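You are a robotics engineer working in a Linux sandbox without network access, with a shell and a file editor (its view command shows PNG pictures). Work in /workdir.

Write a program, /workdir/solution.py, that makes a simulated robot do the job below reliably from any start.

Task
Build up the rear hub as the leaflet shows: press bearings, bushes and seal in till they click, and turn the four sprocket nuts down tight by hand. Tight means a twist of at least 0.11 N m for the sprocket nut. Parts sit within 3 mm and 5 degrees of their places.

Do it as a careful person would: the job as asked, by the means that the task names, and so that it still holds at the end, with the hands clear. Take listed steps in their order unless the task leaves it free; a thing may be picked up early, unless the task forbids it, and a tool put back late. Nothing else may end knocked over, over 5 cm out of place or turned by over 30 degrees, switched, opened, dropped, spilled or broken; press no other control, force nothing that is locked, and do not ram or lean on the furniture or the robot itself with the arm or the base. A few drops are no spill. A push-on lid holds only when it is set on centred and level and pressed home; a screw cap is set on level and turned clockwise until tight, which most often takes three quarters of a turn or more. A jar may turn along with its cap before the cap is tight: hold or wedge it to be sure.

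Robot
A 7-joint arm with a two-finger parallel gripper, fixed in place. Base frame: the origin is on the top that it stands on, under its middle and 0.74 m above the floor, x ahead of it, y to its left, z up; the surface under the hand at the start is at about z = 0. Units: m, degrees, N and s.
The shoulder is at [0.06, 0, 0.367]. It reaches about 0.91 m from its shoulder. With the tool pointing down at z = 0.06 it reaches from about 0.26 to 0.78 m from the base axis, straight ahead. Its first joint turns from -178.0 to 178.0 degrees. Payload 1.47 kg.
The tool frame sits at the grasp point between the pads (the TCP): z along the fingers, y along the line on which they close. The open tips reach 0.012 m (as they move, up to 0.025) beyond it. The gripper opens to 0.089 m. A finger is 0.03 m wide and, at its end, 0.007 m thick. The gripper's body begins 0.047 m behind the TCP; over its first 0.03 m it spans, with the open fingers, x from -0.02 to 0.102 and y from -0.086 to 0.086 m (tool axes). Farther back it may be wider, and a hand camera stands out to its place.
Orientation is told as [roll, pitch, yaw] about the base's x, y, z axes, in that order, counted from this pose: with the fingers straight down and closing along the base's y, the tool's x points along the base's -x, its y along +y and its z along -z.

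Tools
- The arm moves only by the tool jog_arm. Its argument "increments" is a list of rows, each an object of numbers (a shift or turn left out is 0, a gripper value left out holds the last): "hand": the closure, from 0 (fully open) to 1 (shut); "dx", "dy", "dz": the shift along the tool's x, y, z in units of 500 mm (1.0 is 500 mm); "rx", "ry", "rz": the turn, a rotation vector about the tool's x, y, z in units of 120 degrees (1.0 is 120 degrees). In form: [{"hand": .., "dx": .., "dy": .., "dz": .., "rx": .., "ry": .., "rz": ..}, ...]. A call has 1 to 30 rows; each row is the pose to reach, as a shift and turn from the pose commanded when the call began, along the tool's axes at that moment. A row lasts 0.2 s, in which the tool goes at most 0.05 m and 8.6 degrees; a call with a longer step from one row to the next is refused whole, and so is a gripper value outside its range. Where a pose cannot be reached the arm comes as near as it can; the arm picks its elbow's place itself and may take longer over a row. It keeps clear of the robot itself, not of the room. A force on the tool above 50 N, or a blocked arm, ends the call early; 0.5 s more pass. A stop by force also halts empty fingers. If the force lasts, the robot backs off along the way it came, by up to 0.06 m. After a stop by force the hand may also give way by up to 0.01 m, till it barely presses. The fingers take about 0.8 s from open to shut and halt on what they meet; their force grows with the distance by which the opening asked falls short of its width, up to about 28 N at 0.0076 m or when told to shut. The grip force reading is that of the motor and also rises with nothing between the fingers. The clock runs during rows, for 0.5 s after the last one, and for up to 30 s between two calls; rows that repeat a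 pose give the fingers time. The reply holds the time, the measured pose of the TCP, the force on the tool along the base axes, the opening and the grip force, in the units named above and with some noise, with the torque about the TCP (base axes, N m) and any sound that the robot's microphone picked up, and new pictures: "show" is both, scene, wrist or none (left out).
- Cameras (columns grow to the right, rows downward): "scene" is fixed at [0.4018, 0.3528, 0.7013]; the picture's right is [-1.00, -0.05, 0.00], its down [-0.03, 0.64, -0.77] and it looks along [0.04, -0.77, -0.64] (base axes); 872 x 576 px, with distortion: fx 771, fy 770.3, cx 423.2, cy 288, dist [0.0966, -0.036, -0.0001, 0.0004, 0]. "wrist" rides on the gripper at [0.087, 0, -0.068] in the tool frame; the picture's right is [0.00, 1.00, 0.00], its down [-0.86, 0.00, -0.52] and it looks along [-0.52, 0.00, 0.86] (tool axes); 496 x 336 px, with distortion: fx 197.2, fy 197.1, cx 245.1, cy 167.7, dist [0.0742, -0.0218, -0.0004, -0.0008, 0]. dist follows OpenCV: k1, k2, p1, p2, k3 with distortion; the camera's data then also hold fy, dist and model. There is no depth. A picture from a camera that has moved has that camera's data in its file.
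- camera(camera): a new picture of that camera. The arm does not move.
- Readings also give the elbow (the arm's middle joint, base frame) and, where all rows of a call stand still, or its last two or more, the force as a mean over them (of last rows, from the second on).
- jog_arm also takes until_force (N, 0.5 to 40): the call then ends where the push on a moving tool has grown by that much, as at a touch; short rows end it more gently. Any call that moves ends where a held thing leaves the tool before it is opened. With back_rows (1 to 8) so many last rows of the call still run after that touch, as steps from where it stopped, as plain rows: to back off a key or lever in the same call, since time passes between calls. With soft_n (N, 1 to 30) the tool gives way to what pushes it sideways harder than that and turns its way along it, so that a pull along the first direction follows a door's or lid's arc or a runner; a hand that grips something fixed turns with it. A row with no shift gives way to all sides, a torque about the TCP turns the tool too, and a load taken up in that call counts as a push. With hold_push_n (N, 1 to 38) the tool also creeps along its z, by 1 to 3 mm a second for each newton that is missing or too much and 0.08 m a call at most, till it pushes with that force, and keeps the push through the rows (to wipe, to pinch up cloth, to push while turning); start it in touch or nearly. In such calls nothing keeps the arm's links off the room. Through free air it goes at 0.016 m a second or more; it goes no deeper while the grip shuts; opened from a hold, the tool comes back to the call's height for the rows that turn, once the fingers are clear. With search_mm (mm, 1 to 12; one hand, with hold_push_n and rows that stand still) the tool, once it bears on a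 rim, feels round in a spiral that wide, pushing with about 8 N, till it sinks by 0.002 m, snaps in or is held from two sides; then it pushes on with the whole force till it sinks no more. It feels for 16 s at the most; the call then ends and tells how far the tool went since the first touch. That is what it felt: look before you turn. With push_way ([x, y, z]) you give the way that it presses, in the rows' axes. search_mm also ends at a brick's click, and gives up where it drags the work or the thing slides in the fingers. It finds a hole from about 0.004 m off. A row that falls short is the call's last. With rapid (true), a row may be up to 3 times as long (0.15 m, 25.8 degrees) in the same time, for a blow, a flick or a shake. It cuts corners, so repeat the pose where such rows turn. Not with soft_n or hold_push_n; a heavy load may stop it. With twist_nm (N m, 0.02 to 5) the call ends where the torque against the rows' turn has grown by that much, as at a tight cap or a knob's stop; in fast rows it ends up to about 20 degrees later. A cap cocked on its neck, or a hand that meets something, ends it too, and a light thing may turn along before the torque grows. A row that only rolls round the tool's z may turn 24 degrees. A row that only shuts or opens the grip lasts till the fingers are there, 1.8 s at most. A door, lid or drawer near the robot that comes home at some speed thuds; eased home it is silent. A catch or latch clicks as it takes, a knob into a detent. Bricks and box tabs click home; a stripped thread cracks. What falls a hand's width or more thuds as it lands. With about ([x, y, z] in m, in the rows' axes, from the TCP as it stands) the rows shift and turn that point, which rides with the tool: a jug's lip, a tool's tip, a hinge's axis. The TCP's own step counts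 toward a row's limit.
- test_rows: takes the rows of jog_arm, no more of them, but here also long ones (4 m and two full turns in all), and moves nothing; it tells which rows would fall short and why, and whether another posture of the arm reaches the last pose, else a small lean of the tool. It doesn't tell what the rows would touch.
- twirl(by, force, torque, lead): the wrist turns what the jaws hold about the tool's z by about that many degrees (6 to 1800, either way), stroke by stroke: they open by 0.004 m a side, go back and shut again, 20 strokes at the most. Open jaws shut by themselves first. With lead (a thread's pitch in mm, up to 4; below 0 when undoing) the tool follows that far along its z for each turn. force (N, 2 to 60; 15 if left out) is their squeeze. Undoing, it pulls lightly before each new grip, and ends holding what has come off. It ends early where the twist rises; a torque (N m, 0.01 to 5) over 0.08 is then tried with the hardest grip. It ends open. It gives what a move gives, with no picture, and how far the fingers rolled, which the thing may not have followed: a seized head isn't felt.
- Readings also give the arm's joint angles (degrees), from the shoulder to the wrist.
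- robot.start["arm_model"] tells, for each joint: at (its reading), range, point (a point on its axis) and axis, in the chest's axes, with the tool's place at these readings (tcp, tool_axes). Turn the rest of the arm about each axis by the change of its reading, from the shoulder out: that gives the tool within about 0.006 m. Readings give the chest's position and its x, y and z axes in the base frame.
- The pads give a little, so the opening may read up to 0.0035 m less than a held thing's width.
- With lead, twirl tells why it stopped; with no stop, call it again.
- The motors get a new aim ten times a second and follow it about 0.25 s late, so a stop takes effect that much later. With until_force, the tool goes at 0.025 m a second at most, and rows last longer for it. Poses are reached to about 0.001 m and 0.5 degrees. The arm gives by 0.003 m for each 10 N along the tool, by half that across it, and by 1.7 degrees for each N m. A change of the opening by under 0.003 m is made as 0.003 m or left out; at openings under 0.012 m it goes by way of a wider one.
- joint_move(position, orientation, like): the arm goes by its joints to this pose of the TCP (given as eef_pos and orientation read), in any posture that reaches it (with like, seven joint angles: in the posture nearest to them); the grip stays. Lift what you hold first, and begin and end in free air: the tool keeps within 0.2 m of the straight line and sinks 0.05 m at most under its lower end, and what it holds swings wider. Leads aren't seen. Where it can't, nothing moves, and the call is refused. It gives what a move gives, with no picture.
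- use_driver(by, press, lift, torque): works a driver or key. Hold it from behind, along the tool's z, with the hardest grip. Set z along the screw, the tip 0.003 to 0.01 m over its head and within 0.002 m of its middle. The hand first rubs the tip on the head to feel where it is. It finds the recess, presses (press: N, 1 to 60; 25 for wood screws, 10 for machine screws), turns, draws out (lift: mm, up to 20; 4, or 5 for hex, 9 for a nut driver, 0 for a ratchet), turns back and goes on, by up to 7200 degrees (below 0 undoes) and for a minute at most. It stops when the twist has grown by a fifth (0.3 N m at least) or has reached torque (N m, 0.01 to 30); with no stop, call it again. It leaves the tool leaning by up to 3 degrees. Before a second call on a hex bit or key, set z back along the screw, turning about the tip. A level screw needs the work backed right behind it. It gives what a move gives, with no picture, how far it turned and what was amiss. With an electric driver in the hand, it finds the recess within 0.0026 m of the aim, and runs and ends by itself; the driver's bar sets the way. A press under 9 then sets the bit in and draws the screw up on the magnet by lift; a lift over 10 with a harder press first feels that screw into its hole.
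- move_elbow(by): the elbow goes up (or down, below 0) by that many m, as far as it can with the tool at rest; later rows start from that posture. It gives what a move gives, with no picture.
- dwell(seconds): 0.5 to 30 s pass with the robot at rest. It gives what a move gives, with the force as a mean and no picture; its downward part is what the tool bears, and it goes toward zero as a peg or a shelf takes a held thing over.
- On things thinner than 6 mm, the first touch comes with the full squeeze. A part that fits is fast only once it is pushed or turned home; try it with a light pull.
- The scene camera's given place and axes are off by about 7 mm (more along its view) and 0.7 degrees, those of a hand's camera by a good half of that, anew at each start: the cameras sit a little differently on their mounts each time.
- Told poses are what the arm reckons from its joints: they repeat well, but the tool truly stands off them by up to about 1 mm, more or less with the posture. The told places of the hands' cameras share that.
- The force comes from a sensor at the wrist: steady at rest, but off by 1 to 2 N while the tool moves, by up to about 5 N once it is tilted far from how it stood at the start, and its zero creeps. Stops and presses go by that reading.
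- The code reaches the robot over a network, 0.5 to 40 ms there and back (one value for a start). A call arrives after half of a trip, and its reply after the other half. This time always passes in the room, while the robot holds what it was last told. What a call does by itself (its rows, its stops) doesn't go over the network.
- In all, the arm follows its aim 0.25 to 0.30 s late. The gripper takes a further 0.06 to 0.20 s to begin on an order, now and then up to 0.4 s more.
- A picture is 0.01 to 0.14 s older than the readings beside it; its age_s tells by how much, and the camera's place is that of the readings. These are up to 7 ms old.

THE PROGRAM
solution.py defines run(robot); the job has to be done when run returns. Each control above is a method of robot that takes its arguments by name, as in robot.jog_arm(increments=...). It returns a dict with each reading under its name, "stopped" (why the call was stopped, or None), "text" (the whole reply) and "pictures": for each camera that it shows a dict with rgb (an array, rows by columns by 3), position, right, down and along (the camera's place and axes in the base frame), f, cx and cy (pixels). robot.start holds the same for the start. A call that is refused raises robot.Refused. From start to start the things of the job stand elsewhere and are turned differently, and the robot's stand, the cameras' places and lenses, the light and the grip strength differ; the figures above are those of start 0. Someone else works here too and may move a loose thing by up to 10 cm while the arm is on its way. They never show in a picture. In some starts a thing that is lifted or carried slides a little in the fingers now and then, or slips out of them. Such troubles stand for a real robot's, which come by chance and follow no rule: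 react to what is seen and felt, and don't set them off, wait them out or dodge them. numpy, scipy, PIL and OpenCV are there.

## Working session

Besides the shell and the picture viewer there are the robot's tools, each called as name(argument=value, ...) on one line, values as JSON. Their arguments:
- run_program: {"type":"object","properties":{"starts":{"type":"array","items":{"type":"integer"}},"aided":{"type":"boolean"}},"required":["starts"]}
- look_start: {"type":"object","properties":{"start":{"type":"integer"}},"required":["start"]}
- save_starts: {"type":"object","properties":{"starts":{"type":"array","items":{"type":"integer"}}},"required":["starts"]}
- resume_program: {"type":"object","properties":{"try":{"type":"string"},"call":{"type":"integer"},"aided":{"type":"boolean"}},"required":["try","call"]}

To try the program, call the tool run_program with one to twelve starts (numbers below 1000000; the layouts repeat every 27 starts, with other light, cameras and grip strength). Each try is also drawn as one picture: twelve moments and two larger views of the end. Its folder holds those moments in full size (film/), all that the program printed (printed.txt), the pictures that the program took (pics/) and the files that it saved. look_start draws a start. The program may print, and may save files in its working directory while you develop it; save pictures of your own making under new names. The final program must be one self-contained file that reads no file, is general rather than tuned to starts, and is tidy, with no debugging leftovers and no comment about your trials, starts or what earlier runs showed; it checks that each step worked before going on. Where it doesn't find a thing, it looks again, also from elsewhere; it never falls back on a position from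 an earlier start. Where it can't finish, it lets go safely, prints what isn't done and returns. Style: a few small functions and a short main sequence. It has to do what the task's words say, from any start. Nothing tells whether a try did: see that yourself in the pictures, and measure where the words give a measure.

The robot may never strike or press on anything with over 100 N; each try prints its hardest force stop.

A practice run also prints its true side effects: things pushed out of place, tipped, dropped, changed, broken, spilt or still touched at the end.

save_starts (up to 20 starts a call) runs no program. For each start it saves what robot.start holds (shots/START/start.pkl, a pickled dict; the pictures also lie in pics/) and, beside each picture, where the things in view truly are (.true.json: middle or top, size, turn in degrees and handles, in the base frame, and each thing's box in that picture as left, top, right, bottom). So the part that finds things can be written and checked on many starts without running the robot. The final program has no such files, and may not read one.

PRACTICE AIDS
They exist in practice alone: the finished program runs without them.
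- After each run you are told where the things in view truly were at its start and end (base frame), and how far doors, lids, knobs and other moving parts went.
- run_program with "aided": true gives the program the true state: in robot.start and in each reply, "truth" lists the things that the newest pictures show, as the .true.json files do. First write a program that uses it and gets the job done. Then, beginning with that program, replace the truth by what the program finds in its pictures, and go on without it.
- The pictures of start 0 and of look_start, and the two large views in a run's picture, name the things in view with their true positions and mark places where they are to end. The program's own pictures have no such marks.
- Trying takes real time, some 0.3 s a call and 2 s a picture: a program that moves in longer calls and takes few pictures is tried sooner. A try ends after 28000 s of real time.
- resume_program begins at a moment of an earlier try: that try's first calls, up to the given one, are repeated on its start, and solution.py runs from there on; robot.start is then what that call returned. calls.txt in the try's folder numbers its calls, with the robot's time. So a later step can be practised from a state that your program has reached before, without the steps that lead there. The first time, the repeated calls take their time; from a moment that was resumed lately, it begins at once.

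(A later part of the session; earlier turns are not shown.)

View /workdir/v/m0.png

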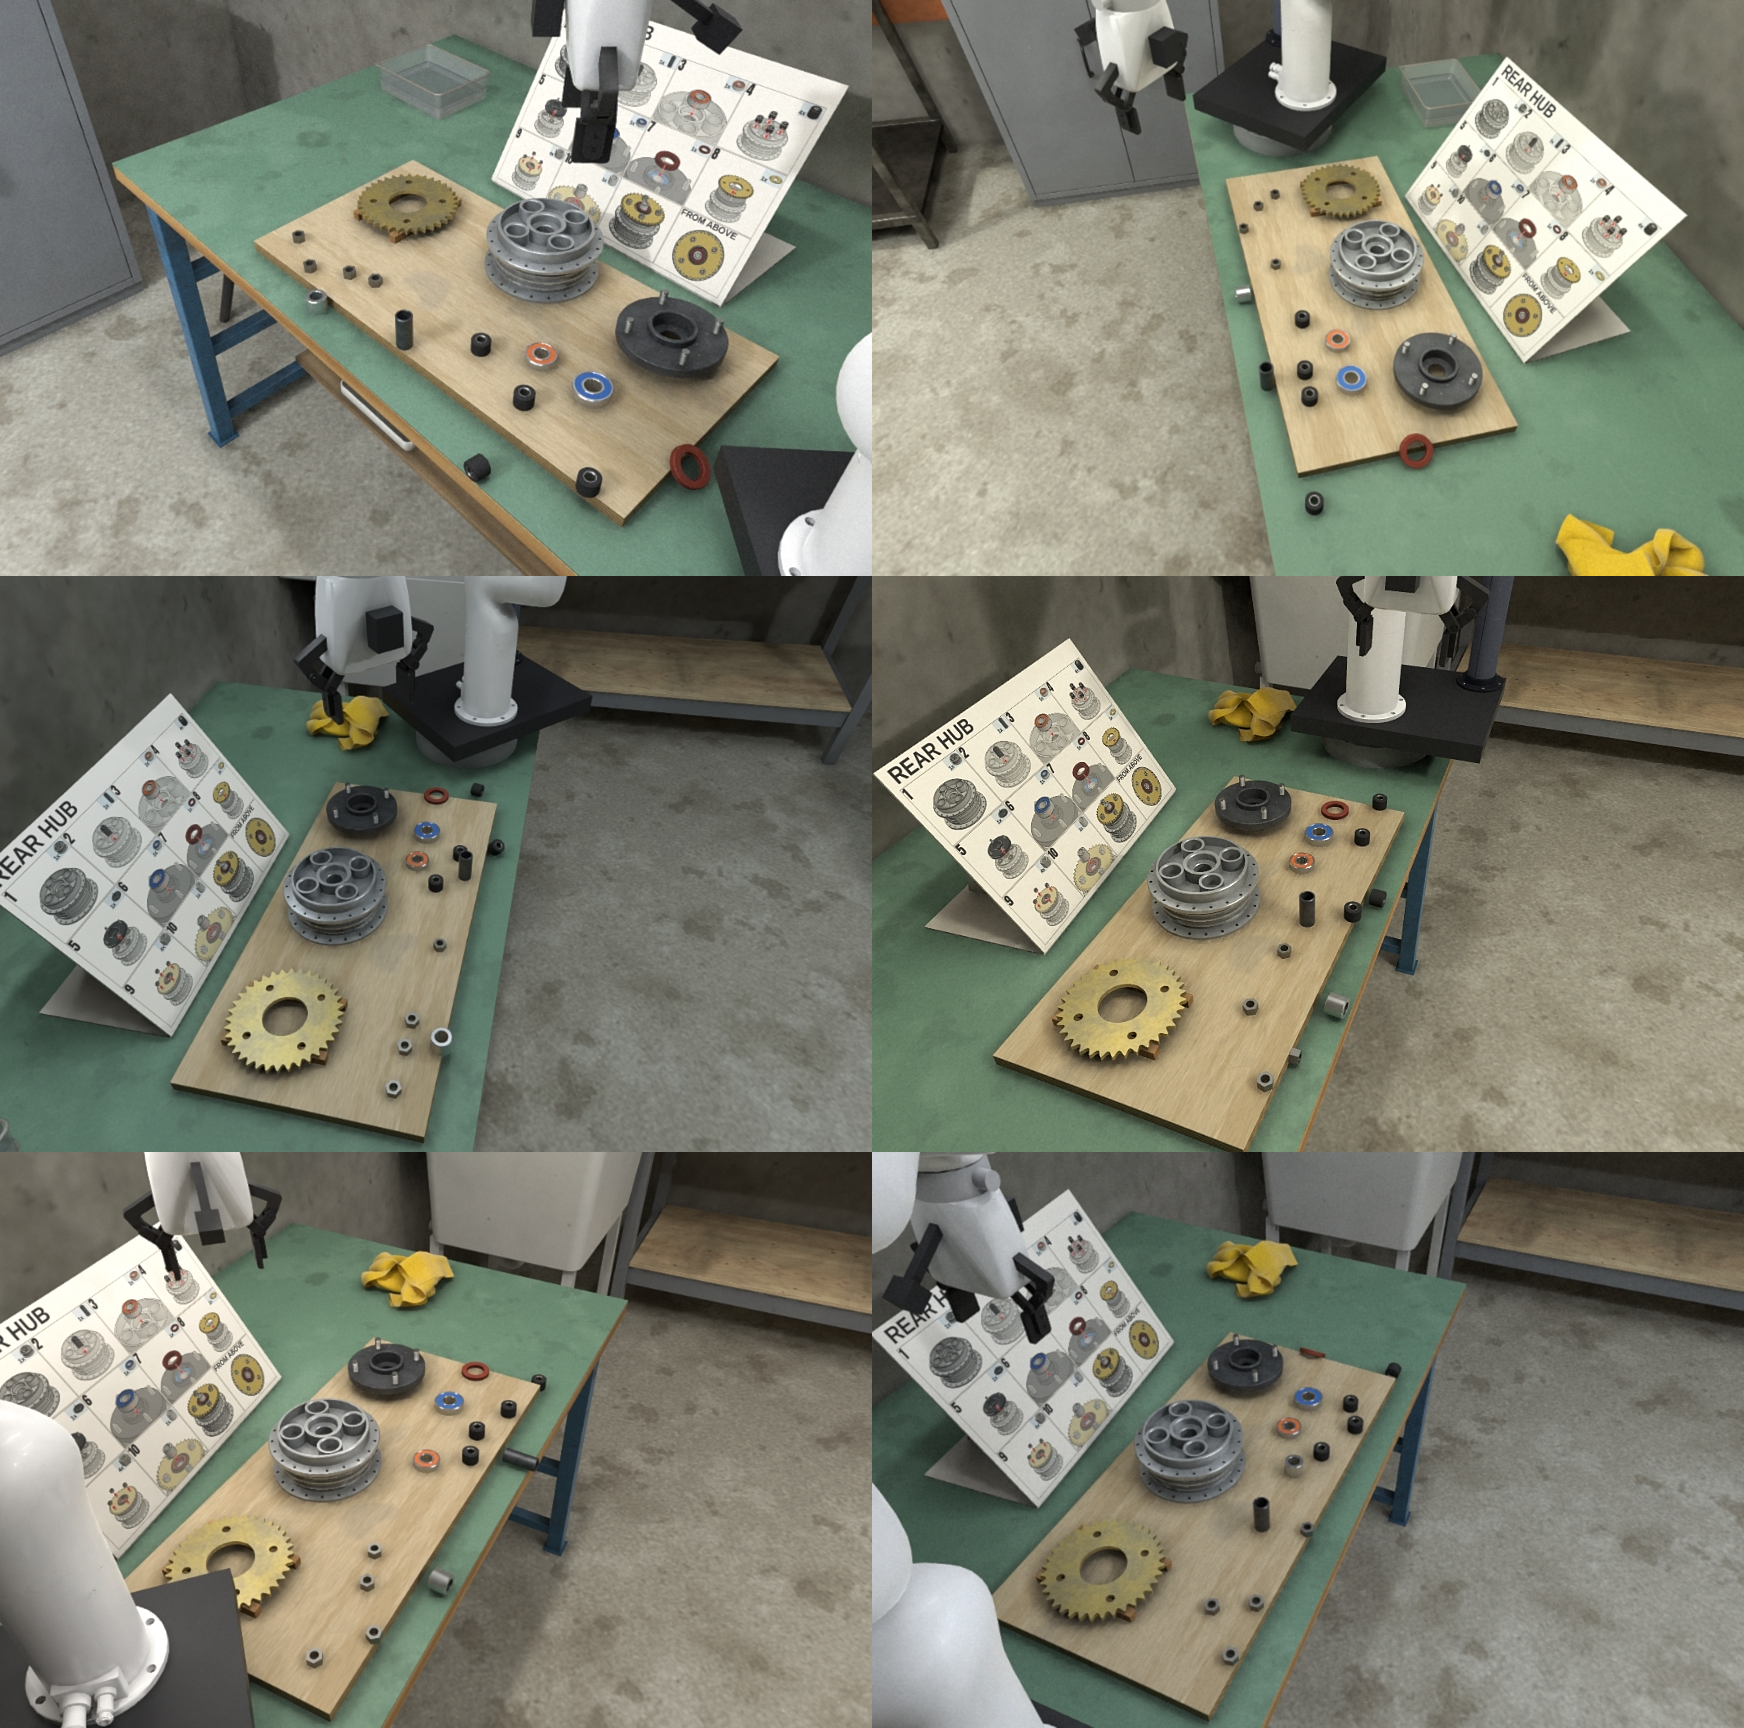

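```bash
cd /workdir; python3 -c "
import cv2,numpy as np
a=cv2.imread('shots/1/pics/000_scene.png')
src=np.float32([[635,57],[815,215],[655,362],[533,197]])
dst=np.float32([[0,0],[1400,0],[1400,1100],[0,1100]])
cv2.imwrite('v/leaf.png',cv2.warpPerspective(a,cv2.getPerspectiveTransform(src,dst),(1400,1100),flags=cv2.INTER_CUBIC))
"
python3 - <<'E'
import json,numpy as np
rows=[]
from collections import Counter
C=Counter()
for s in range(27):
    T=json.load(open(f'/workdir/shots/{s}/pics/000_scene.true.json'))['things']
    for t in T:
        tl=t['tilt']
        k='up' if tl<5 else 'lean' if tl<85 else 'side' if tl<95 else 'flip'
        C[(t['name'],k,'board' if t['foot_top_z'][0]>0.012 else 'table')]+=1
        r=np.hypot(*t['centre'][:2])
        if r>0.78 or r<0.26: rows.append((round(r,3),s,t['name'],t['centre'],tl))
for k in sorted(C): print(k,C[k])
for r in sorted(rows): print(r)
E
```

```text
('blue carrier bearing', 'up', 'board') 27
('brown dust seal', 'lean', 'table') 7
('brown dust seal', 'up', 'board') 16
('brown dust seal', 'up', 'table') 4
('dark spacer tube', 'side', 'table') 1
('dark spacer tube', 'up', 'board') 24
('dark spacer tube', 'up', 'table') 2
('gold chain sprocket', 'up', 'board') 27
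('orange wheel bearing', 'up', 'board') 27
('rear hub', 'up', 'board') 27
('rubber drive bush', 'flip', 'table') 4
('rubber drive bush', 'lean', 'table') 2
('rubber drive bush', 'side', 'table') 9
('rubber drive bush', 'up', 'board') 78
('rubber drive bush', 'up', 'table') 15
('short axle collar', 'side', 'table') 11
('short axle collar', 'up', 'board') 13
('short axle collar', 'up', 'table') 3
('sprocket carrier', 'up', 'board') 27
('sprocket nut', 'flip', 'table') 7
('sprocket nut', 'side', 'table') 7
('sprocket nut', 'up', 'board') 87
('sprocket nut', 'up', 'table') 7
(np.float64(0.198), 2, 'rubber drive bush', [0.173, -0.097, 0.012], 90)
(np.float64(0.205), 4, 'sprocket nut', [0.049, -0.199, 0.024], 0)
(np.float64(0.219), 0, 'brown dust seal', [0.14, -0.169, 0.015], 33)
(np.float64(0.221), 22, 'sprocket nut', [0.127, -0.181, 0.024], 0)
(np.float64(0.223), 10, 'sprocket nut', [0.076, -0.21, 0.024], 0)
(np.float64(0.225), 6, 'sprocket nut', [0.155, -0.163, 0.024], 0)
(np.float64(0.231), 13, 'gold chain sprocket', [0.17, -0.157, 0.035], 0)
(np.float64(0.233), 23, 'sprocket nut', [0.209, -0.103, 0.024], 0)
(np.float64(0.237), 15, 'sprocket nut', [0.094, -0.218, 0.024], 0)
(np.float64(0.238), 25, 'sprocket nut', [0.221, 0.089, 0.024], 0)
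(np.float64(0.24), 2, 'brown dust seal', [0.157, -0.182, 0.022], 0)
(np.float64(0.241), 24, 'sprocket nut', [0.07, -0.231, 0.024], 0)
(np.float64(0.242), 4, 'gold chain sprocket', [0.206, -0.127, 0.035], 0)
(np.float64(0.242), 16, 'sprocket nut', [0.188, -0.153, 0.024], 0)
(np.float64(0.243), 21, 'brown dust seal', [0.243, -0.01, 0.022], 0)
(np.float64(0.247), 8, 'sprocket nut', [0.163, -0.186, 0.024], 0)
(np.float64(0.248), 10, 'sprocket nut', [0.14, -0.205, 0.024], 0)
(np.float64(0.249), 9, 'sprocket nut', [0.084, -0.234, 0.024], 0)
(np.float64(0.249), 20, 'sprocket nut', [0.225, -0.106, 0.024], 0)
(np.float64(0.256), 10, 'gold chain sprocket', [0.238, -0.094, 0.035], 0)
(np.float64(0.258), 1, 'sprocket nut', [0.129, -0.224, 0.024], 0)
(np.float64(0.26), 3, 'rubber drive bush', [0.249, 0.074, 0.028], 0)
(np.float64(0.78), 8, 'brown dust seal', [0.613, -0.483, 0.022], 0)
(np.float64(0.781), 16, 'brown dust seal', [0.602, -0.497, 0.022], 0)
(np.float64(0.781), 19, 'brown dust seal', [0.59, -0.511, 0.022], 0)
(np.float64(0.781), 21, 'sprocket nut', [0.778, 0.067, 0.024], 0)
(np.float64(0.782), 14, 'rubber drive bush', [0.765, -0.162, 0.028], 0)
(np.float64(0.783), 20, 'rubber drive bush', [0.759, -0.193, 0.01], 180)
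(np.float64(0.784), 7, 'brown dust seal', [0.484, -0.617, 0.022], 0)
(np.float64(0.785), 13, 'rubber drive bush', [0.405, -0.672, 0.028], 0)
(np.float64(0.787), 3, 'gold chain sprocket', [0.78, -0.102, 0.035], 0)
(np.float64(0.789), 25, 'brown dust seal', [0.557, 0.559, 0.022], 0)
(np.float64(0.796), 20, 'brown dust seal', [0.796, -0.024, 0.022], 0)
(np.float64(0.798), 4, 'rubber drive bush', [0.451, -0.658, 0.01], 0)
(np.float64(0.802), 10, 'rubber drive bush', [0.534, -0.599, 0.01], 0)
(np.float64(0.806), 17, 'brown dust seal', [0.547, -0.592, 0.022], 0)
(np.float64(0.81), 7, 'rubber drive bush', [0.411, -0.698, 0.028], 0)
(np.float64(0.818), 3, 'sprocket nut', [0.812, 0.098, 0.024], 0)
(np.float64(0.819), 1, 'brown dust seal', [0.591, -0.567, 0.018], 44)
(np.float64(0.82), 11, 'brown dust seal', [0.582, 0.578, 0.017], 39)
(np.float64(0.824), 0, 'sprocket nut', [0.623, -0.54, 0.024], 0)
(np.float64(0.828), 16, 'rubber drive bush', [0.54, -0.628, 0.012], 90)
(np.float64(0.829), 2, 'sprocket nut', [0.62, -0.55, 0.024], 0)
(np.float64(0.833), 14, 'brown dust seal', [0.828, -0.094, 0.022], 0)
(np.float64(0.833), 21, 'sprocket nut', [0.832, 0.047, 0.024], 0)
(np.float64(0.836), 6, 'rubber drive bush', [0.559, -0.622, 0.014], 26)
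(np.float64(0.838), 6, 'brown dust seal', [0.653, -0.525, 0.015], 31)
(np.float64(0.838), 22, 'brown dust seal', [0.624, -0.559, 0.004], 0)
(np.float64(0.839), 19, 'rubber drive bush', [0.597, -0.59, 0.01], 0)
(np.float64(0.841), 24, 'brown dust seal', [0.546, -0.64, 0.004], 0)
(np.float64(0.844), 17, 'rubber drive bush', [0.513, -0.67, 0.01], 0)
(np.float64(0.845), 15, 'brown dust seal', [0.589, -0.606, 0.004], 0)
(np.float64(0.847), 15, 'rubber drive bush', [0.513, -0.674, 0.01], 0)
(np.float64(0.847), 26, 'brown dust seal', [0.842, -0.09, 0.022], 0)
(np.float64(0.852), 8, 'rubber drive bush', [0.591, -0.614, 0.01], 0)
(np.float64(0.853), 23, 'rubber drive bush', [0.848, -0.09, 0.01], 0)
(np.float64(0.859), 25, 'rubber drive bush', [0.67, 0.538, 0.01], 0)
(np.float64(0.864), 23, 'brown dust seal', [0.864, -0.029, 0.004], 0)
(np.float64(0.867), 1, 'rubber drive bush', [0.508, -0.702, 0.01], 0)
(np.float64(0.868), 12, 'brown dust seal', [0.865, -0.077, 0.022], 0)
(np.float64(0.87), 11, 'rubber drive bush', [0.696, 0.522, 0.01], 0)
(np.float64(0.87), 14, 'rubber drive bush', [0.856, -0.156, 0.028], 0)
(np.float64(0.87), 18, 'rubber drive bush', [0.544, -0.679, 0.028], 0)
(np.float64(0.872), 18, 'brown dust seal', [0.596, -0.636, 0.019], 46)
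(np.float64(0.873), 5, 'brown dust seal', [0.872, 0.04, 0.017], 39)
(np.float64(0.876), 12, 'rubber drive bush', [0.843, -0.238, 0.01], 180)
(np.float64(0.878), 26, 'rubber drive bush', [0.858, -0.186, 0.028], 0)
(np.float64(0.89), 5, 'rubber drive bush', [0.884, -0.106, 0.012], 90)
```

View /workdir/v/leaf.png

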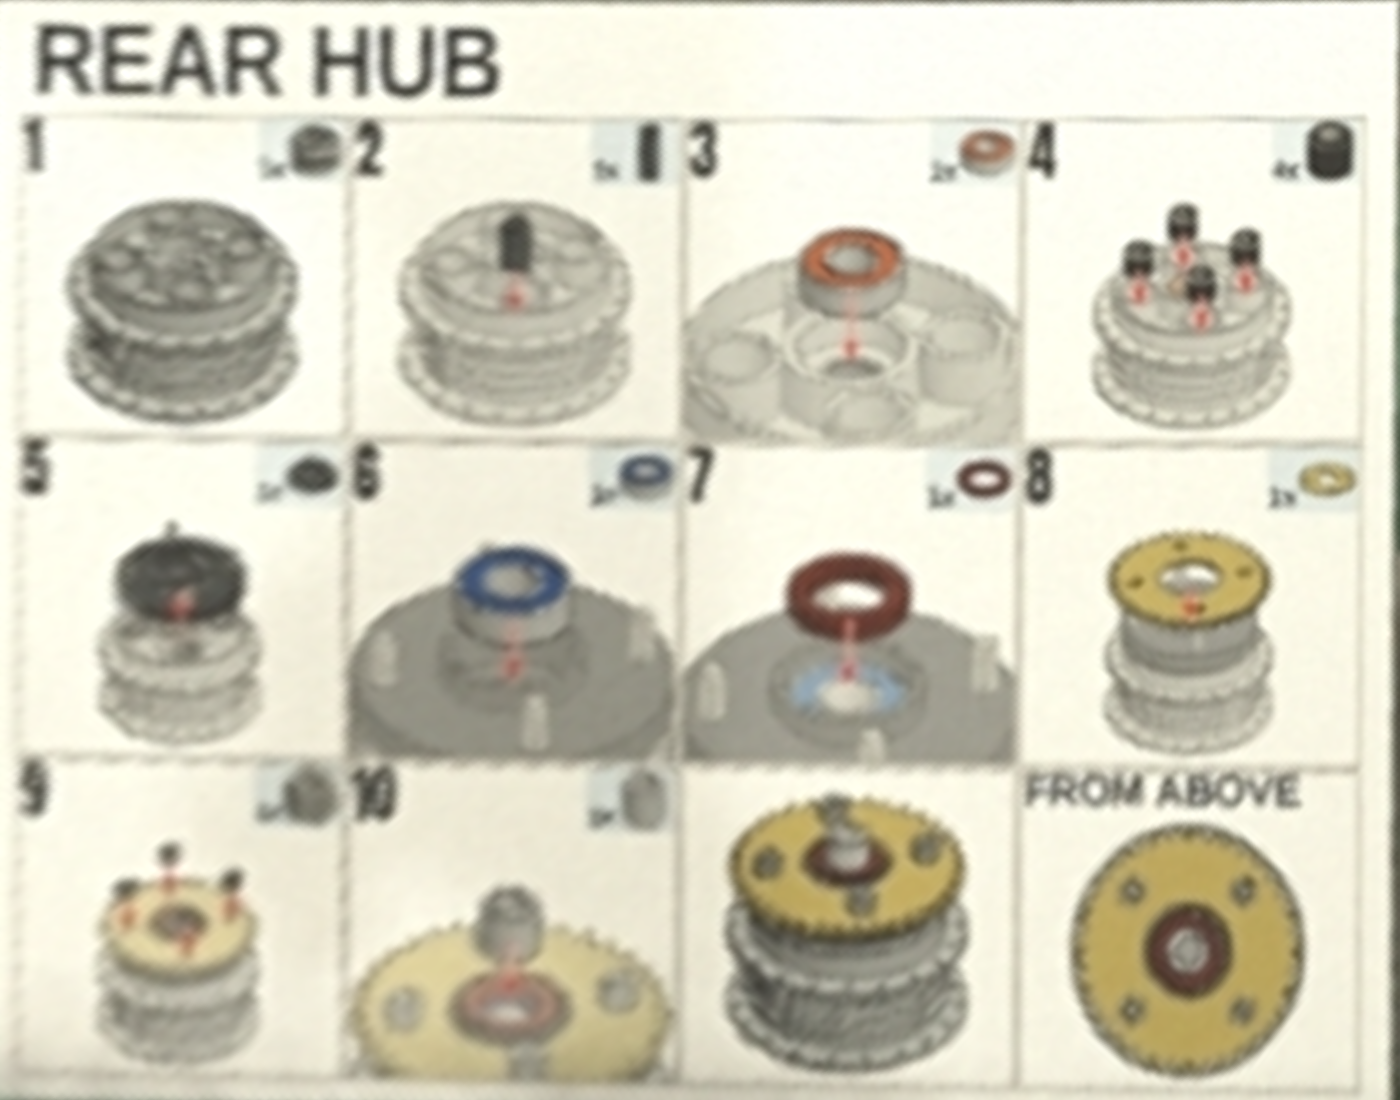

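```bash
cd /workdir; pip list 2>/dev/null | head -40; which gcc g++ cc clang
python3 - <<'E'
import pickle,numpy as np
for s in (0,1,2,3,5,27,28):
    st=pickle.load(open(f'/workdir/shots/{s}/start.pkl','rb'))
    m=st['arm_model']; P=np.array(m['point']);A=np.array(m['axis'])
    print(s,st['chest position'],np.round(np.linalg.norm(np.diff(P,axis=0),axis=1),4),np.linalg.norm(P[-1]-m['tcp']), np.array(m['tcp'])+st['chest position']-st['eef_pos'],m['range']==[[-175.0, 175.0], [-116.0, 118.0], [-175.0, 175.0], [-3.0, 181.0], [-175.0, 175.0], [-95.0, 178.0], [-175.0, 175.0]])
    w=st['pictures']['wrist']; print('   ',w['f'],w['cx'],w['cy'],w['dist'],w['position']-st['eef_pos'],w['along'],w['rgb'].shape)
E
```

```text
0 [0.0, 0.0001, 0.3669] [0.     0.293  0.0525 0.3512 0.     0.1232] 0.1498 [-2.00000000e-04 -5.55111512e-17 -1.00000000e-04] True
    197.2 245.1 167.7 [ 0.0742 -0.0218 -0.0004 -0.0008  0.    ] [-0.086  -0.0005  0.0681] [ 5.172e-01  5.000e-04 -8.559e-01] (336, 496, 3)
1 [-0.0, 0.0, 0.367] [0.     0.293  0.0525 0.3512 0.     0.1232] 0.14980030040023282 [-1.e-04  1.e-04  0.e+00] True
    197.2 245.1 167.7 [ 0.0742 -0.0218 -0.0004 -0.0008  0.    ] [-0.0862  0.0004  0.068 ] [ 5.163e-01 -7.000e-04 -8.564e-01] (336, 496, 3)
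2 [-0.0001, 0.0001, 0.367] [0.     0.293  0.0525 0.3511 0.     0.1232] 0.14980003337783343 [-5.00000000e-04 -5.55111512e-17  0.00000000e+00] True
    197.2 245.1 167.7 [ 0.0742 -0.0218 -0.0004 -0.0008  0.    ] [-0.087  -0.0004  0.0679] [ 5.182e-01  6.000e-04 -8.553e-01] (336, 496, 3)
3 [-0.0001, 0.0001, 0.3669] [0.     0.293  0.0525 0.3511 0.     0.1232] 0.14980000000000002 [0.e+00 1.e-04 1.e-04] True
    197.2 245.1 167.7 [ 0.0742 -0.0218 -0.0004 -0.0008  0.    ] [-0.087  0.     0.068] [ 0.5179 -0.0011 -0.8555] (336, 496, 3)
5 [0.0001, 0.0001, 0.367] [0.     0.2931 0.0525 0.3512 0.     0.1232] 0.14980003337783337 [0.e+00 3.e-04 1.e-04] True
    197.2 245.1 167.7 [ 0.0742 -0.0218 -0.0004 -0.0008  0.    ] [-0.0863  0.0004  0.0678] [ 5.182e-01 -6.000e-04 -8.552e-01] (336, 496, 3)
27 [0.0001, -0.0002, 0.367] [0.     0.2931 0.0525 0.3512 0.     0.1232] 0.14980000000000002 [-0.0001 -0.0003  0.    ] True
    197.2 245.1 167.7 [ 0.0742 -0.0218 -0.0004 -0.0008  0.    ] [-0.0867 -0.001   0.0679] [ 5.176e-01 -6.000e-04 -8.557e-01] (336, 496, 3)
28 [0.0002, -0.0001, 0.3671] [0.     0.293  0.0525 0.3511 0.     0.1233] 0.14980003337783337 [ 0.0002 -0.0002  0.0003] True
    197.2 245.1 167.7 [ 0.0742 -0.0218 -0.0004 -0.0008  0.    ] [-0.0871  0.0002  0.0681] [ 5.163e-01  8.000e-04 -8.564e-01] (336, 496, 3)which: no gcc in (/usr/local/sbin:/usr/local/bin:/usr/sbin:/usr/bin:/sbin:/bin)
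which: no g++ in (/usr/local/sbin:/usr/local/bin:/usr/sbin:/usr/bin:/sbin:/bin)
which: no cc in (/usr/local/sbin:/usr/local/bin:/usr/sbin:/usr/bin:/sbin:/bin)
which: no clang in (/usr/local/sbin:/usr/local/bin:/usr/sbin:/usr/bin:/sbin:/bin)
```

```bash
cd /workdir; mkdir -p dev; cat > dev/base.py <<'E'
import numpy as np, cv2, pickle
from scipy.spatial.transform import Rotation as Rot
R0=np.diag([-1.,1.,-1.])
Z=np.array([0,0,1.])
def rot(axis,deg): return Rot.from_rotvec(np.radians(deg)*np.asarray(axis,float)/np.linalg.norm(axis)).as_matrix()
def down(xdir,tilt=0):
    """tool x toward azimuth xdir, fingers leaning toward that side by tilt"""
    return rot(Z,xdir+180)@R0@rot([0,1,0],tilt)
def azim(p): return np.degrees(np.arctan2(p[1],p[0]-0.06))
class Arm:
    def __init__(s,robot):
        s.r=robot; s.n=0; s.take(robot.start); s.shots=[]
    def take(s,o):
        s.o=o; s.p=np.array(o['eef_pos']); s.R=Rot.from_euler('xyz',o['orientation'],degrees=True).as_matrix()@R0
        s.q=np.array(o['joint angles']); return o
    def move(s,p=None,R=None,hand=None,step=0.045,turn=8,hold=0,**kw):
        p=s.p if p is None else np.asarray(p,float); R=s.R if R is None else R
        while True:
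            d=s.R.T@(p-s.p); w=Rot.from_matrix(s.R.T@R).as_rotvec(degrees=True)
            n=int(max(1,np.ceil(np.linalg.norm(d)/step),np.ceil(np.linalg.norm(w)/turn)))
            rows=[]
            for i in range(1,min(n,30-hold)+1):
                r=dict(zip(('dx','dy','dz','rx','ry','rz'),map(float,np.r_[d*i/n/0.5,w*i/n/120])))
                if hand is not None: r['hand']=hand
                rows.append(r)
            last=n<=30-hold
            if last: rows+= [rows[-1]]*hold
            o=s.take(s.r.jog_arm(increments=rows,**kw))
            if last or o['stopped']: return o
    def jmove(s,p,R,like=None):
        e=Rot.from_matrix(R@R0).as_euler('xyz',degrees=True)
        kw={} if like is None else dict(like=[float(x) for x in like])
        return s.take(s.r.joint_move(position=[float(x) for x in p],orientation=[float(x) for x in e],**kw))
    def grip(s,h,n=1):
        return s.take(s.r.jog_arm(increments=[{'hand':float(h)}]*n))
    def shot(s,cam='wrist',tag=''):
        o=s.r.camera(camera=cam); pic=dict(o['pictures'][cam]); pic.update(tag=tag,p=s.p,R=s.R,truth=o.get('truth'),width=s.o['width'],cam=cam); s.shots.append(pic); return pic
    def save(s): pickle.dump(s.shots,open('shots.pkl','wb'))
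    def say(s,t=''): 
        o=s.o; print(t,'p',o['eef_pos'],'o',o['orientation'],'F',o['force'],'M',o['moment'],'w',o['width'],o['finger_force'],'q',o['joint angles'],'t',o['time'],o['stopped'])
def things(o,name): return [t for t in o['truth'] if name in t['name']]
CAM=np.array([0.087,0,-0.068]); ALONG=np.array([-0.5173,0,0.8558])
def view(a,c,xdir,tilt,dist):
    R=down(xdir,tilt); p=np.asarray(c)-R@(CAM+dist*ALONG); return p,R
E
cat > dev/ex1.py <<'E'
def run(robot):
    a=Arm(robot); S=robot.start
    print(type(S['truth']), S['truth'][0])
    hub=np.array(things(S,'hub')[0]['centre']); az=azim(hub)
    top=np.r_[hub[:2],0.093]
    p,R=view(a,top,az,31,0.25)
    o=a.jmove(p,R,like=[az,0,0,90,0,60,0]); print(o['text']); print(o.keys())
    a.shot(tag='hub'); a.shot('scene')
    for d in (0.17,):
        p,R=view(a,top,az,31,d); a.move(p,R); a.say(); a.shot(tag='hub')
    for xd,t,d in ((az,0,0.16),(az+60,0,0.16),(az-60,0,0.16)):
        p,R=view(a,top,xd,t,d); a.move(p,R); a.say(); a.shot(tag='hub')
    for nm,z in (('sprocket carrier',0.06),('gold',0.038)):
        c=np.r_[things(S,nm)[0]['centre'][:2],z]; az=azim(c)
        a.move(a.p+0.05*Z)
        for xd,t,d in ((az,31,0.17),(az,0,0.17),(az+50,0,0.17),(az-50,0,0.17)):
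            p,R=view(a,c,xd,t,d); 
            a.move(np.r_[p[:2],0.16],R); a.move(p,R); a.say(); a.shot(tag=nm); a.move(np.r_[p[:2],0.16],R)
    for nm in ('orange','blue','seal','bush','nut','collar','tube'):
        c=np.array(things(S,nm)[0]['centre']); az=azim(c)
        p,R=view(a,c,az,10,0.15)
        a.move(np.r_[p[:2],0.16],R); a.move(p,R); a.say(nm); a.shot(tag=nm); a.move(np.r_[p[:2],0.16],R)
    a.move([0.45,-0.1,0.2],down(0))
    for h in (0,0.2,0.4,0.6,0.8,0.9,1):
        a.grip(h); a.say(h); a.shot(tag='g')
    a.shot('scene')
    a.save()
E
cat dev/base.py dev/ex1.py > solution.py
```

```text
(no output)
```

run_program(starts=[9], aided=true)

```text
start 9: the program ran to its end; ended at 79 s after 89 calls; force stops 0; side effects: none; picture: runs/004_start9/film.png
truly, at the start (base frame, m): rear hub middle [0.404, -0.281, 0.056], turned 39.0 degrees; dark spacer tube middle [0.431, -0.454, 0.043], turned -148.0 degrees; sprocket carrier middle [0.566, -0.452, 0.043], turned -45.0 degrees; short axle collar middle [0.294, -0.448, 0.03], turned -45.0 degrees; gold chain sprocket middle [0.241, -0.162, 0.035], turned -45.0 degrees; orange wheel bearing middle [0.354, -0.44, 0.024], turned 41.0 degrees; rubber drive bush middle [0.318, -0.491, 0.028], turned -15.0 degrees; rubber drive bush middle [0.391, -0.52, 0.028], turned -92.0 degrees; rubber drive bush middle [0.405, -0.617, 0.028], turned -129.0 degrees; rubber drive bush middle [0.438, -0.638, 0.028], turned -49.0 degrees; blue carrier bearing middle [0.464, -0.526, 0.025], turned -45.0 degrees; brown dust seal middle [0.519, -0.581, 0.022], turned -45.0 degrees; sprocket nut middle [0.084, -0.234, 0.024], turned -45.0 degrees; sprocket nut middle [0.125, -0.303, 0.024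], turned 109.0 degrees; sprocket nut middle [0.121, -0.356, 0.006], turned 140.0 degrees; sprocket nut middle [0.19, -0.374, 0.024], turned 1.0 degrees
truly, at the end (base frame, m): rear hub middle [0.404, -0.281, 0.056], turned 39.0 degrees; dark spacer tube middle [0.431, -0.454, 0.043], turned -148.0 degrees; sprocket carrier middle [0.566, -0.452, 0.043], turned -45.0 degrees; short axle collar middle [0.294, -0.448, 0.03], turned -45.0 degrees; gold chain sprocket middle [0.241, -0.162, 0.035], turned -45.0 degrees; orange wheel bearing middle [0.354, -0.44, 0.024], turned 41.0 degrees; rubber drive bush middle [0.318, -0.491, 0.028], turned -15.0 degrees; rubber drive bush middle [0.391, -0.52, 0.028], turned -92.0 degrees; rubber drive bush middle [0.405, -0.617, 0.028], turned -129.0 degrees; rubber drive bush middle [0.438, -0.638, 0.028], turned -49.0 degrees; blue carrier bearing middle [0.464, -0.526, 0.025], turned -45.0 degrees; brown dust seal middle [0.519, -0.581, 0.022], turned -45.0 degrees; sprocket nut middle [0.084, -0.234, 0.024], turned -45.0 degrees; sprocket nut middle [0.125, -0.303, 0.024], turned 109.0 degrees; sprocket nut middle [0.121, -0.356, 0.006], turned 140.0 degrees; sprocket nut middle [0.19, -0.374, 0.024], turned 1.0 degrees
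.1] M [-0.07, 0.01, -0.01] w 0.0888 0.0 q [-154.4, -43.7, 95.6, 154.4, -110.0, -47.2, 153.1] t 47.4 None
orange p [0.3052, -0.3252, 0.159] o [-0.6, 6.4, 110.3] F [0.3, 0.2, 0.1] M [-0.02, 0.05, -0.01] w 0.0888 0.0 q [-175.3, -77.1, 89.4, 123.0, -96.0, -79.7, 131.1] t 50.8 None
blue p [0.3119, -0.3287, 0.1592] o [-0.5, 6.8, 112.1] F [-0.1, -0.1, -0.1] M [0.01, -0.01, -0.01] w 0.0888 0.0 q [-175.5, -80.1, 88.2, 121.8, -93.8, -82.2, 130.2] t 53.0 None
seal p [0.3165, -0.3313, 0.16] o [-0.6, 7.5, 113.1] F [0.2, 0.4, -0.3] M [-0.04, 0.03, -0.01] w 0.0888 0.0 q [-175.4, -79.1, 88.6, 121.3, -93.9, -81.1, 129.8] t 55.3 None
bush p [0.3193, -0.3337, 0.1597] o [-0.3, 7.9, 113.6] F [0.0, 0.2, -0.4] M [-0.05, 0.0, -0.02] w 0.0888 0.0 q [-175.3, -80.0, 88.2, 120.7, -93.2, -81.5, 129.8] t 57.5 None
nut p [0.0851, -0.2161, 0.1173] o [-0.1, 10.1, 96.4] F [0.3, 0.0, -0.1] M [0.0, 0.04, 0.0] w 0.0888 0.2 q [-161.1, -7.1, 61.5, 163.4, -138.2, -13.7, 124.2] t 61.9 None
collar p [0.1471, -0.2851, 0.1601] o [0.0, 10.8, 102.4] F [0.2, 0.1, -0.1] M [-0.02, 0.02, -0.02] w 0.0888 0.1 q [-175.3, -29.7, 85.2, 150.1, -119.5, -36.9, 118.3] t 64.8 None
tube p [0.1606, -0.2935, 0.1613] o [0.2, 11.2, 104.2] F [0.1, 0.2, 0.2] M [-0.03, 0.01, -0.01] w 0.0888 0.2 q [-175.7, -33.2, 87.0, 148.5, -116.3, -39.6, 116.8] t 67.0 None
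0 p [0.45, -0.1005, 0.2007] o [0.2, 0.3, -179.8] F [0.1, 0.2, -0.3] M [-0.04, 0.0, 0.0] w 0.0888 0.0 q [-142.8, -50.6, 102.6, 112.6, -124.5, -66.2, 116.4] t 72.6 None
0.2 p [0.45, -0.1005, 0.2006] o [0.2, 0.3, -179.8] F [0.2, 0.2, -0.3] M [-0.03, 0.03, 0.0] w 0.0708 0.1 q [-142.8, -50.6, 102.6, 112.6, -124.5, -66.2, 116.4] t 73.8 None
0.4 p [0.45, -0.1005, 0.2006] o [0.2, 0.3, -179.8] F [0.2, 0.4, -0.3] M [-0.06, 0.03, -0.01] w 0.0529 0.0 q [-142.8, -50.6, 102.6, 112.6, -124.5, -66.2, 116.4] t 75.0 None
0.6 p [0.45, -0.1003, 0.2014] o [0.2, 0.3, -179.8] F [0.2, 0.3, -0.1] M [-0.05, 0.03, -0.01] w 0.0361 0.1 q [-142.7, -50.6, 102.5, 112.5, -124.5, -66.3, 116.4] t 76.1 None
0.8 p [0.45, -0.1003, 0.2014] o [0.2, 0.3, -179.8] F [0.0, 0.2, -0.1] M [-0.03, 0.0, 0.0] w 0.0179 0.1 q [-142.7, -50.6, 102.5, 112.5, -124.5, -66.3, 116.4] t 77.1 None
0.9 p [0.45, -0.1003, 0.2013] o [0.2, 0.3, -179.8] F [0.2, 0.4, -0.1] M [-0.06, 0.03, 0.0] w 0.008 0.1 q [-142.7, -50.6, 102.5, 112.5, -124.5, -66.3, 116.4] t 78.2 None
1 p [0.45, -0.1003, 0.2013] o [0.2, 0.3, -179.8] F [0.2, 0.2, -0.2] M [-0.04, 0.02, -0.01] w 0.0 22.9 q [-142.7, -50.6, 102.5, 112.5, -124.5, -66.3, 116.4] t 79.2 None
```

```bash
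cd /workdir; ls runs/004_start9 runs/004_start9/pics | head -30; head -c 5000 runs/004_start9/printed.txt; head -12 runs/004_start9/calls.txt | cut -c1-200
```

```text
runs/004_start9:
calls.txt
film
film.png
pics
printed.txt
shots.pkl
solution.py

runs/004_start9/pics:
000_scene.json
000_scene.png
000_wrist.json
000_wrist.png
002_wrist.json
002_wrist.png
003_scene.json
003_scene.png
005_wrist.json
005_wrist.png
007_wrist.json
007_wrist.png
010_wrist.json
010_wrist.png
012_wrist.json
012_wrist.png
017_wrist.json
017_wrist.png
021_wrist.json
021_wrist.png
<class 'list'> {'name': 'rear hub', 'centre': [0.404, -0.281, 0.056], 'size': [0.156, 0.156, 0.075], 'yaw': 39.0, 'tilt': 0, 'foot_top_z': [0.018, 0.093]}
time: 2.9
eef_pos: [0.3745, -0.2554, 0.24]
orientation: [0.1, 31.1, 140.9]
force: [0.4, -0.3, -0.5]
moment: [0.0, 0.06, 0.01]
width: 0.0888
finger_force: 0.0
joint angles: [-2.0, -20.4, -48.7, 159.0, -64.6, 8.9, 48.2]
elbow: [-0.0109, -0.0369, 0.6539]
chest position: [0.0, 0.0002, 0.3671]
chest axes: [[1.0, 0.0, 0.0], [0.0, 1.0, 0.0], [0.0, 0.0, 1.0]]
dict_keys(['stopped', 'text', 'time', 'eef_pos', 'orientation', 'force', 'moment', 'width', 'finger_force', 'joint angles', 'elbow', 'chest position', 'chest axes', 'truth', 'pictures'])
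 p [0.3732, -0.257, 0.1599] o [-0.1, 31.0, 140.7] F [0.2, 0.0, 0.0] M [-0.02, 0.04, -0.01] w 0.0888 0.0 q [-56.9, 4.7, 18.7, 165.2, 5.0, -20.7, -4.5] t 5.0 None
 p [0.3999, -0.2779, 0.1616] o [0.0, -0.1, 140.4] F [0.2, 0.1, 0.0] M [0.0, 0.03, 0.0] w 0.0888 0.1 q [-36.9, 10.4, -2.3, 134.9, 0.7, 34.8, -0.2] t 6.3 None
 p [0.4009, -0.2826, 0.1619] o [0.1, -0.1, -158.6] F [0.0, 0.0, 0.0] M [0.0, 0.0, 0.0] w 0.0888 0.1 q [-43.1, 10.9, 3.4, 134.1, -1.4, 35.0, -59.9] t 8.5 None
 p [0.4045, -0.278, 0.1617] o [-0.2, -0.3, 80.2] F [0.2, 0.1, 0.0] M [-0.02, 0.03, 0.01] w 0.0888 0.1 q [-27.8, 11.1, -11.0, 134.2, 4.2, 35.0, 57.7] t 12.3 None
 p [0.5358, -0.4256, 0.1254] o [0.2, 31.0, 138.3] F [0.2, 0.1, 0.1] M [-0.01, 0.04, -0.01] w 0.0888 0.0 q [-43.0, 37.7, -0.1, 114.9, -9.1, -3.6, 7.9] t 16.5 None
 p [0.566, -0.453, 0.1373] o [0.0, -0.5, 138.1] F [0.3, 0.3, -0.5] M [-0.03, 0.06, -0.01] w 0.0888 0.1 q [-46.5, 55.4, 7.8, 65.2, -7.4, 60.3, 3.6] t 19.8 None
 p [0.5667, -0.4518, 0.1379] o [-0.2, 0.0, -171.8] F [0.2, 0.3, 0.0] M [-0.04, 0.03, 0.0] w 0.0888 0.2 q [-51.1, 56.0, 15.6, 65.5, -14.7, 60.6, -43.0] t 23.5 None
 p [0.5656, -0.4528, 0.1373] o [0.0, 0.0, 88.4] F [0.1, 0.0, -0.4] M [-0.01, 0.02, 0.0] w 0.0888 0.1 q [-40.9, 54.6, -1.5, 66.4, 1.5, 59.0, 49.1] t 28.4 None
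 p [0.2393, -0.1565, 0.1627] o [-1.2, 28.9, 133.8] F [0.1, -0.3, -0.2] M [0.01, 0.01, 0.01] w 0.0888 0.1 q [-48.1, -29.9, -27.0, 181.1, -118.7, -1.6, 90.0] t 35.9 None
 p [0.2414, -0.1626, 0.116] o [0.3, -0.3, 138.1] F [0.5, -0.1, 0.3] M [0.0, 0.06, 0.01] w 0.0888 0.0 q [-164.6, -23.3, 110.0, 149.1, -134.5, -30.9, 127.7] t 39.0 None
 p [0.2423, -0.1614, 0.1157] o [0.1, -0.1, -171.9] F [-0.1, -0.1, 0.4] M [0.02, 0.01, 0.0] w 0.0888 0.1 q [-165.3, -22.1, 111.2, 149.2, -135.7, -30.0, 79.2] t 42.5 None
 p [0.2413, -0.1619, 0.115] o [-0.1, -0.1, 88.4] F [0.1, 0.5, 0.1] M [-0.07, 0.01, -0.01] w 0.0888 0.0 q [-154.4, -43.7, 95.6, 154.4, -110.0, -47.2, 153.1] t 47.4 None
orange p [0.3052, -0.3252, 0.159] o [-0.6, 6.4, 110.3] F [0.3, 0.2, 0.1] M [-0.02, 0.05, -0.01] w 0.0888 0.0 q [-175.3, -77.1, 89.4, 123.0, -96.0, -79.7, 131.1] t 50.8 None
blue p [0.3119, -0.3287, 0.1592] o [-0.5, 6.8, 112.1] F [-0.1, -0.1, -0.1] M [0.01, -0.01, -0.01] w 0.0888 0.0 q [-175.5, -80.1, 88.2, 121.8, -93.8, -82.2, 130.2] t 53.0 None
seal p [0.3165, -0.3313, 0.16] o [-0.6, 7.5, 113.1] F [0.2, 0.4, -0.3] M [-0.04, 0.03, -0.01] w 0.0888 0.0 q [-175.4, -79.1, 88.6, 121.3, -93.9, -81.1, 129.8] t 55.3 None
bush p [0.3193, -0.3337, 0.1597] o [-0.3, 7.9, 113.6] F [0.0, 0.2, -0.4] M [-0.05, 0.0, -0.02] w 0.0888 0.0 q [-175.3, -80.0, 88.2, 120.7, -93.2, -81.5, 129.8] t 57.5 None
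nut p [0.0851, -0.2161, 0.1173] o [-0.1, 10.1, 96.4] F [0.3, 0.0, -0.1] M [0.0, 0.04, 0.0] w 0.0888 0.2 q [-161.1, -7.1, 61.5, 163.4, -138.2, -13.7, 124.2] t 61.9 None
collar p [0.1471, -0.2851, 0.1601] o [0.0, 10.8, 102.4] F [0.2, 0.1, -0.1] M [-0.02, 0.02, -0.02] w 0.0888 0.1 q [-175.3, -29.7, 85.2, 150.1, -119.5, -36.9, 118.3] t 64.8 None
tube p [0.1606, -0.2935, 0.1613] o [0.2, 11.2, 104.2] F [0.1, 0.2, 0.2] M [-0.03, 0.01, -0.01] w 0.0888 0.2 q [-175.7, -33.2, 87.0, 148.5, -116.3, -39.6, 116.8] t 67.0 None
0 p [0.45, -0.1005, 0.2007] o [0.2, 0.3, -179.8] F [0.1, 0.2, -0.3] M [-0.04, 0.0, 0.0] w 0.0888 0.0 q [-142.8, -50.6, 102.6, 112.6, -124.5, -66.2, 116.4] t 72.6 None
0.2 p [0.45, -0.1005, 0.2006] o [0.2, 0.3, -179.8] F [0.2, 0.2, -0.3] M [-0.03, 0.03, 0.0] w 0.0708 0.1 q [-142.8, -50.6, 102.6, 112.6, -124.5, -66.2, 116.4] t 73.8 None
0.4 p [0.45, -0.1005, 0.2006] o [0.2, 0.3, -179.8] F [0.2, 0.4, -0.3] M [-0.06, 0.03, -0.01] w 0.0529 0.0 q [-142.8, -50.6, 102.6, 112.6, -124.5, -66.2, 116.4] t 75.0 None
0.6 p [0.45, -0.1003, 0.2014] o [0.2, 0.3, -179.8] F [0.2, 0.3, -0.1] M [-0.05, 0.03, -0.01] w 0.0361 0.1 q [-142.7, -50.6, 102.5, 112.5, -124.5, -66.3, 116.4] t 76.1 None
0.8 p [0.45, -0.1003, 0.2014] o [0.2, 0.3, -179.8] F [0.0, 0.2, -0.1] M [-0.03, 0.0, 0.0] w 0.0179 0.1 q [-142.7, -50.6, 102.5, 112.5, -124.5, -66.3, 116.4] t 77.1 None
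0.9 p [0.45, -0.1003, 0.2013] o [0.2, 0.3, -179.8] F [0.2, 0.4, -0.1] M [-0.06, 0.03, 0.0] w 0.008 0.1 q [-142.7, -50.6, 102.5, 112.5, -124.5, -66.3, 116.4] t 78.2 None
1 p [0.45, -0.1003, 0.2013] o [0.2, 0.3, -179.8] F [0.2, 0.2, -0.2] M [-0.04, 0.02, -0.01] w 0.0 22.9 q [-142.7, -50.6, 102.5,1 2.9 s joint_move
2 2.9 s camera
3 3.0 s camera
4 5.0 s jog_arm
5 5.0 s camera
6 6.3 s jog_arm
7 6.4 s camera
8 8.5 s jog_arm
9 8.5 s camera
10 12.3 s jog_arm
11 12.3 s camera
12 13.2 s jog_arm
```

```bash
cd /workdir; cat > dev/mont.py <<'E'
import sys,pickle,cv2,numpy as np
def mont(ims,out,cols=3,sc=1.0):
    ims=[cv2.resize(i,None,fx=sc,fy=sc,interpolation=cv2.INTER_CUBIC) for i in ims]
    h=max(i.shape[0] for i in ims); w=max(i.shape[1] for i in ims)
    rows=(len(ims)+cols-1)//cols
    M=np.zeros((rows*h,cols*w,3),np.uint8)
    for k,i in enumerate(ims): M[k//cols*h:k//cols*h+i.shape[0],k%cols*w:k%cols*w+i.shape[1]]=i
    cv2.imwrite(out,M[:,:,::-1])
E
python3 - <<'E'
import sys; sys.path.insert(0,'/workdir/dev')
from mont import *
S=pickle.load(open('/workdir/runs/004_start9/shots.pkl','rb'))
print([(i,s['tag'],s['cam']) for i,s in enumerate(S)])
mont([S[i]['rgb'][38:298,115:375] for i in (2,3,6,7,10,11)],'/workdir/v/a.png',3,2)
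E
```

```text
[(0, 'hub', 'wrist'), (1, '', 'scene'), (2, 'hub', 'wrist'), (3, 'hub', 'wrist'), (4, 'hub', 'wrist'), (5, 'hub', 'wrist'), (6, 'sprocket carrier', 'wrist'), (7, 'sprocket carrier', 'wrist'), (8, 'sprocket carrier', 'wrist'), (9, 'sprocket carrier', 'wrist'), (10, 'gold', 'wrist'), (11, 'gold', 'wrist'), (12, 'gold', 'wrist'), (13, 'gold', 'wrist'), (14, 'orange', 'wrist'), (15, 'blue', 'wrist'), (16, 'seal', 'wrist'), (17, 'bush', 'wrist'), (18, 'nut', 'wrist'), (19, 'collar', 'wrist'), (20, 'tube', 'wrist'), (21, 'g', 'wrist'), (22, 'g', 'wrist'), (23, 'g', 'wrist'), (24, 'g', 'wrist'), (25, 'g', 'wrist'), (26, 'g', 'wrist'), (27, 'g', 'wrist'), (28, '', 'scene')]
```

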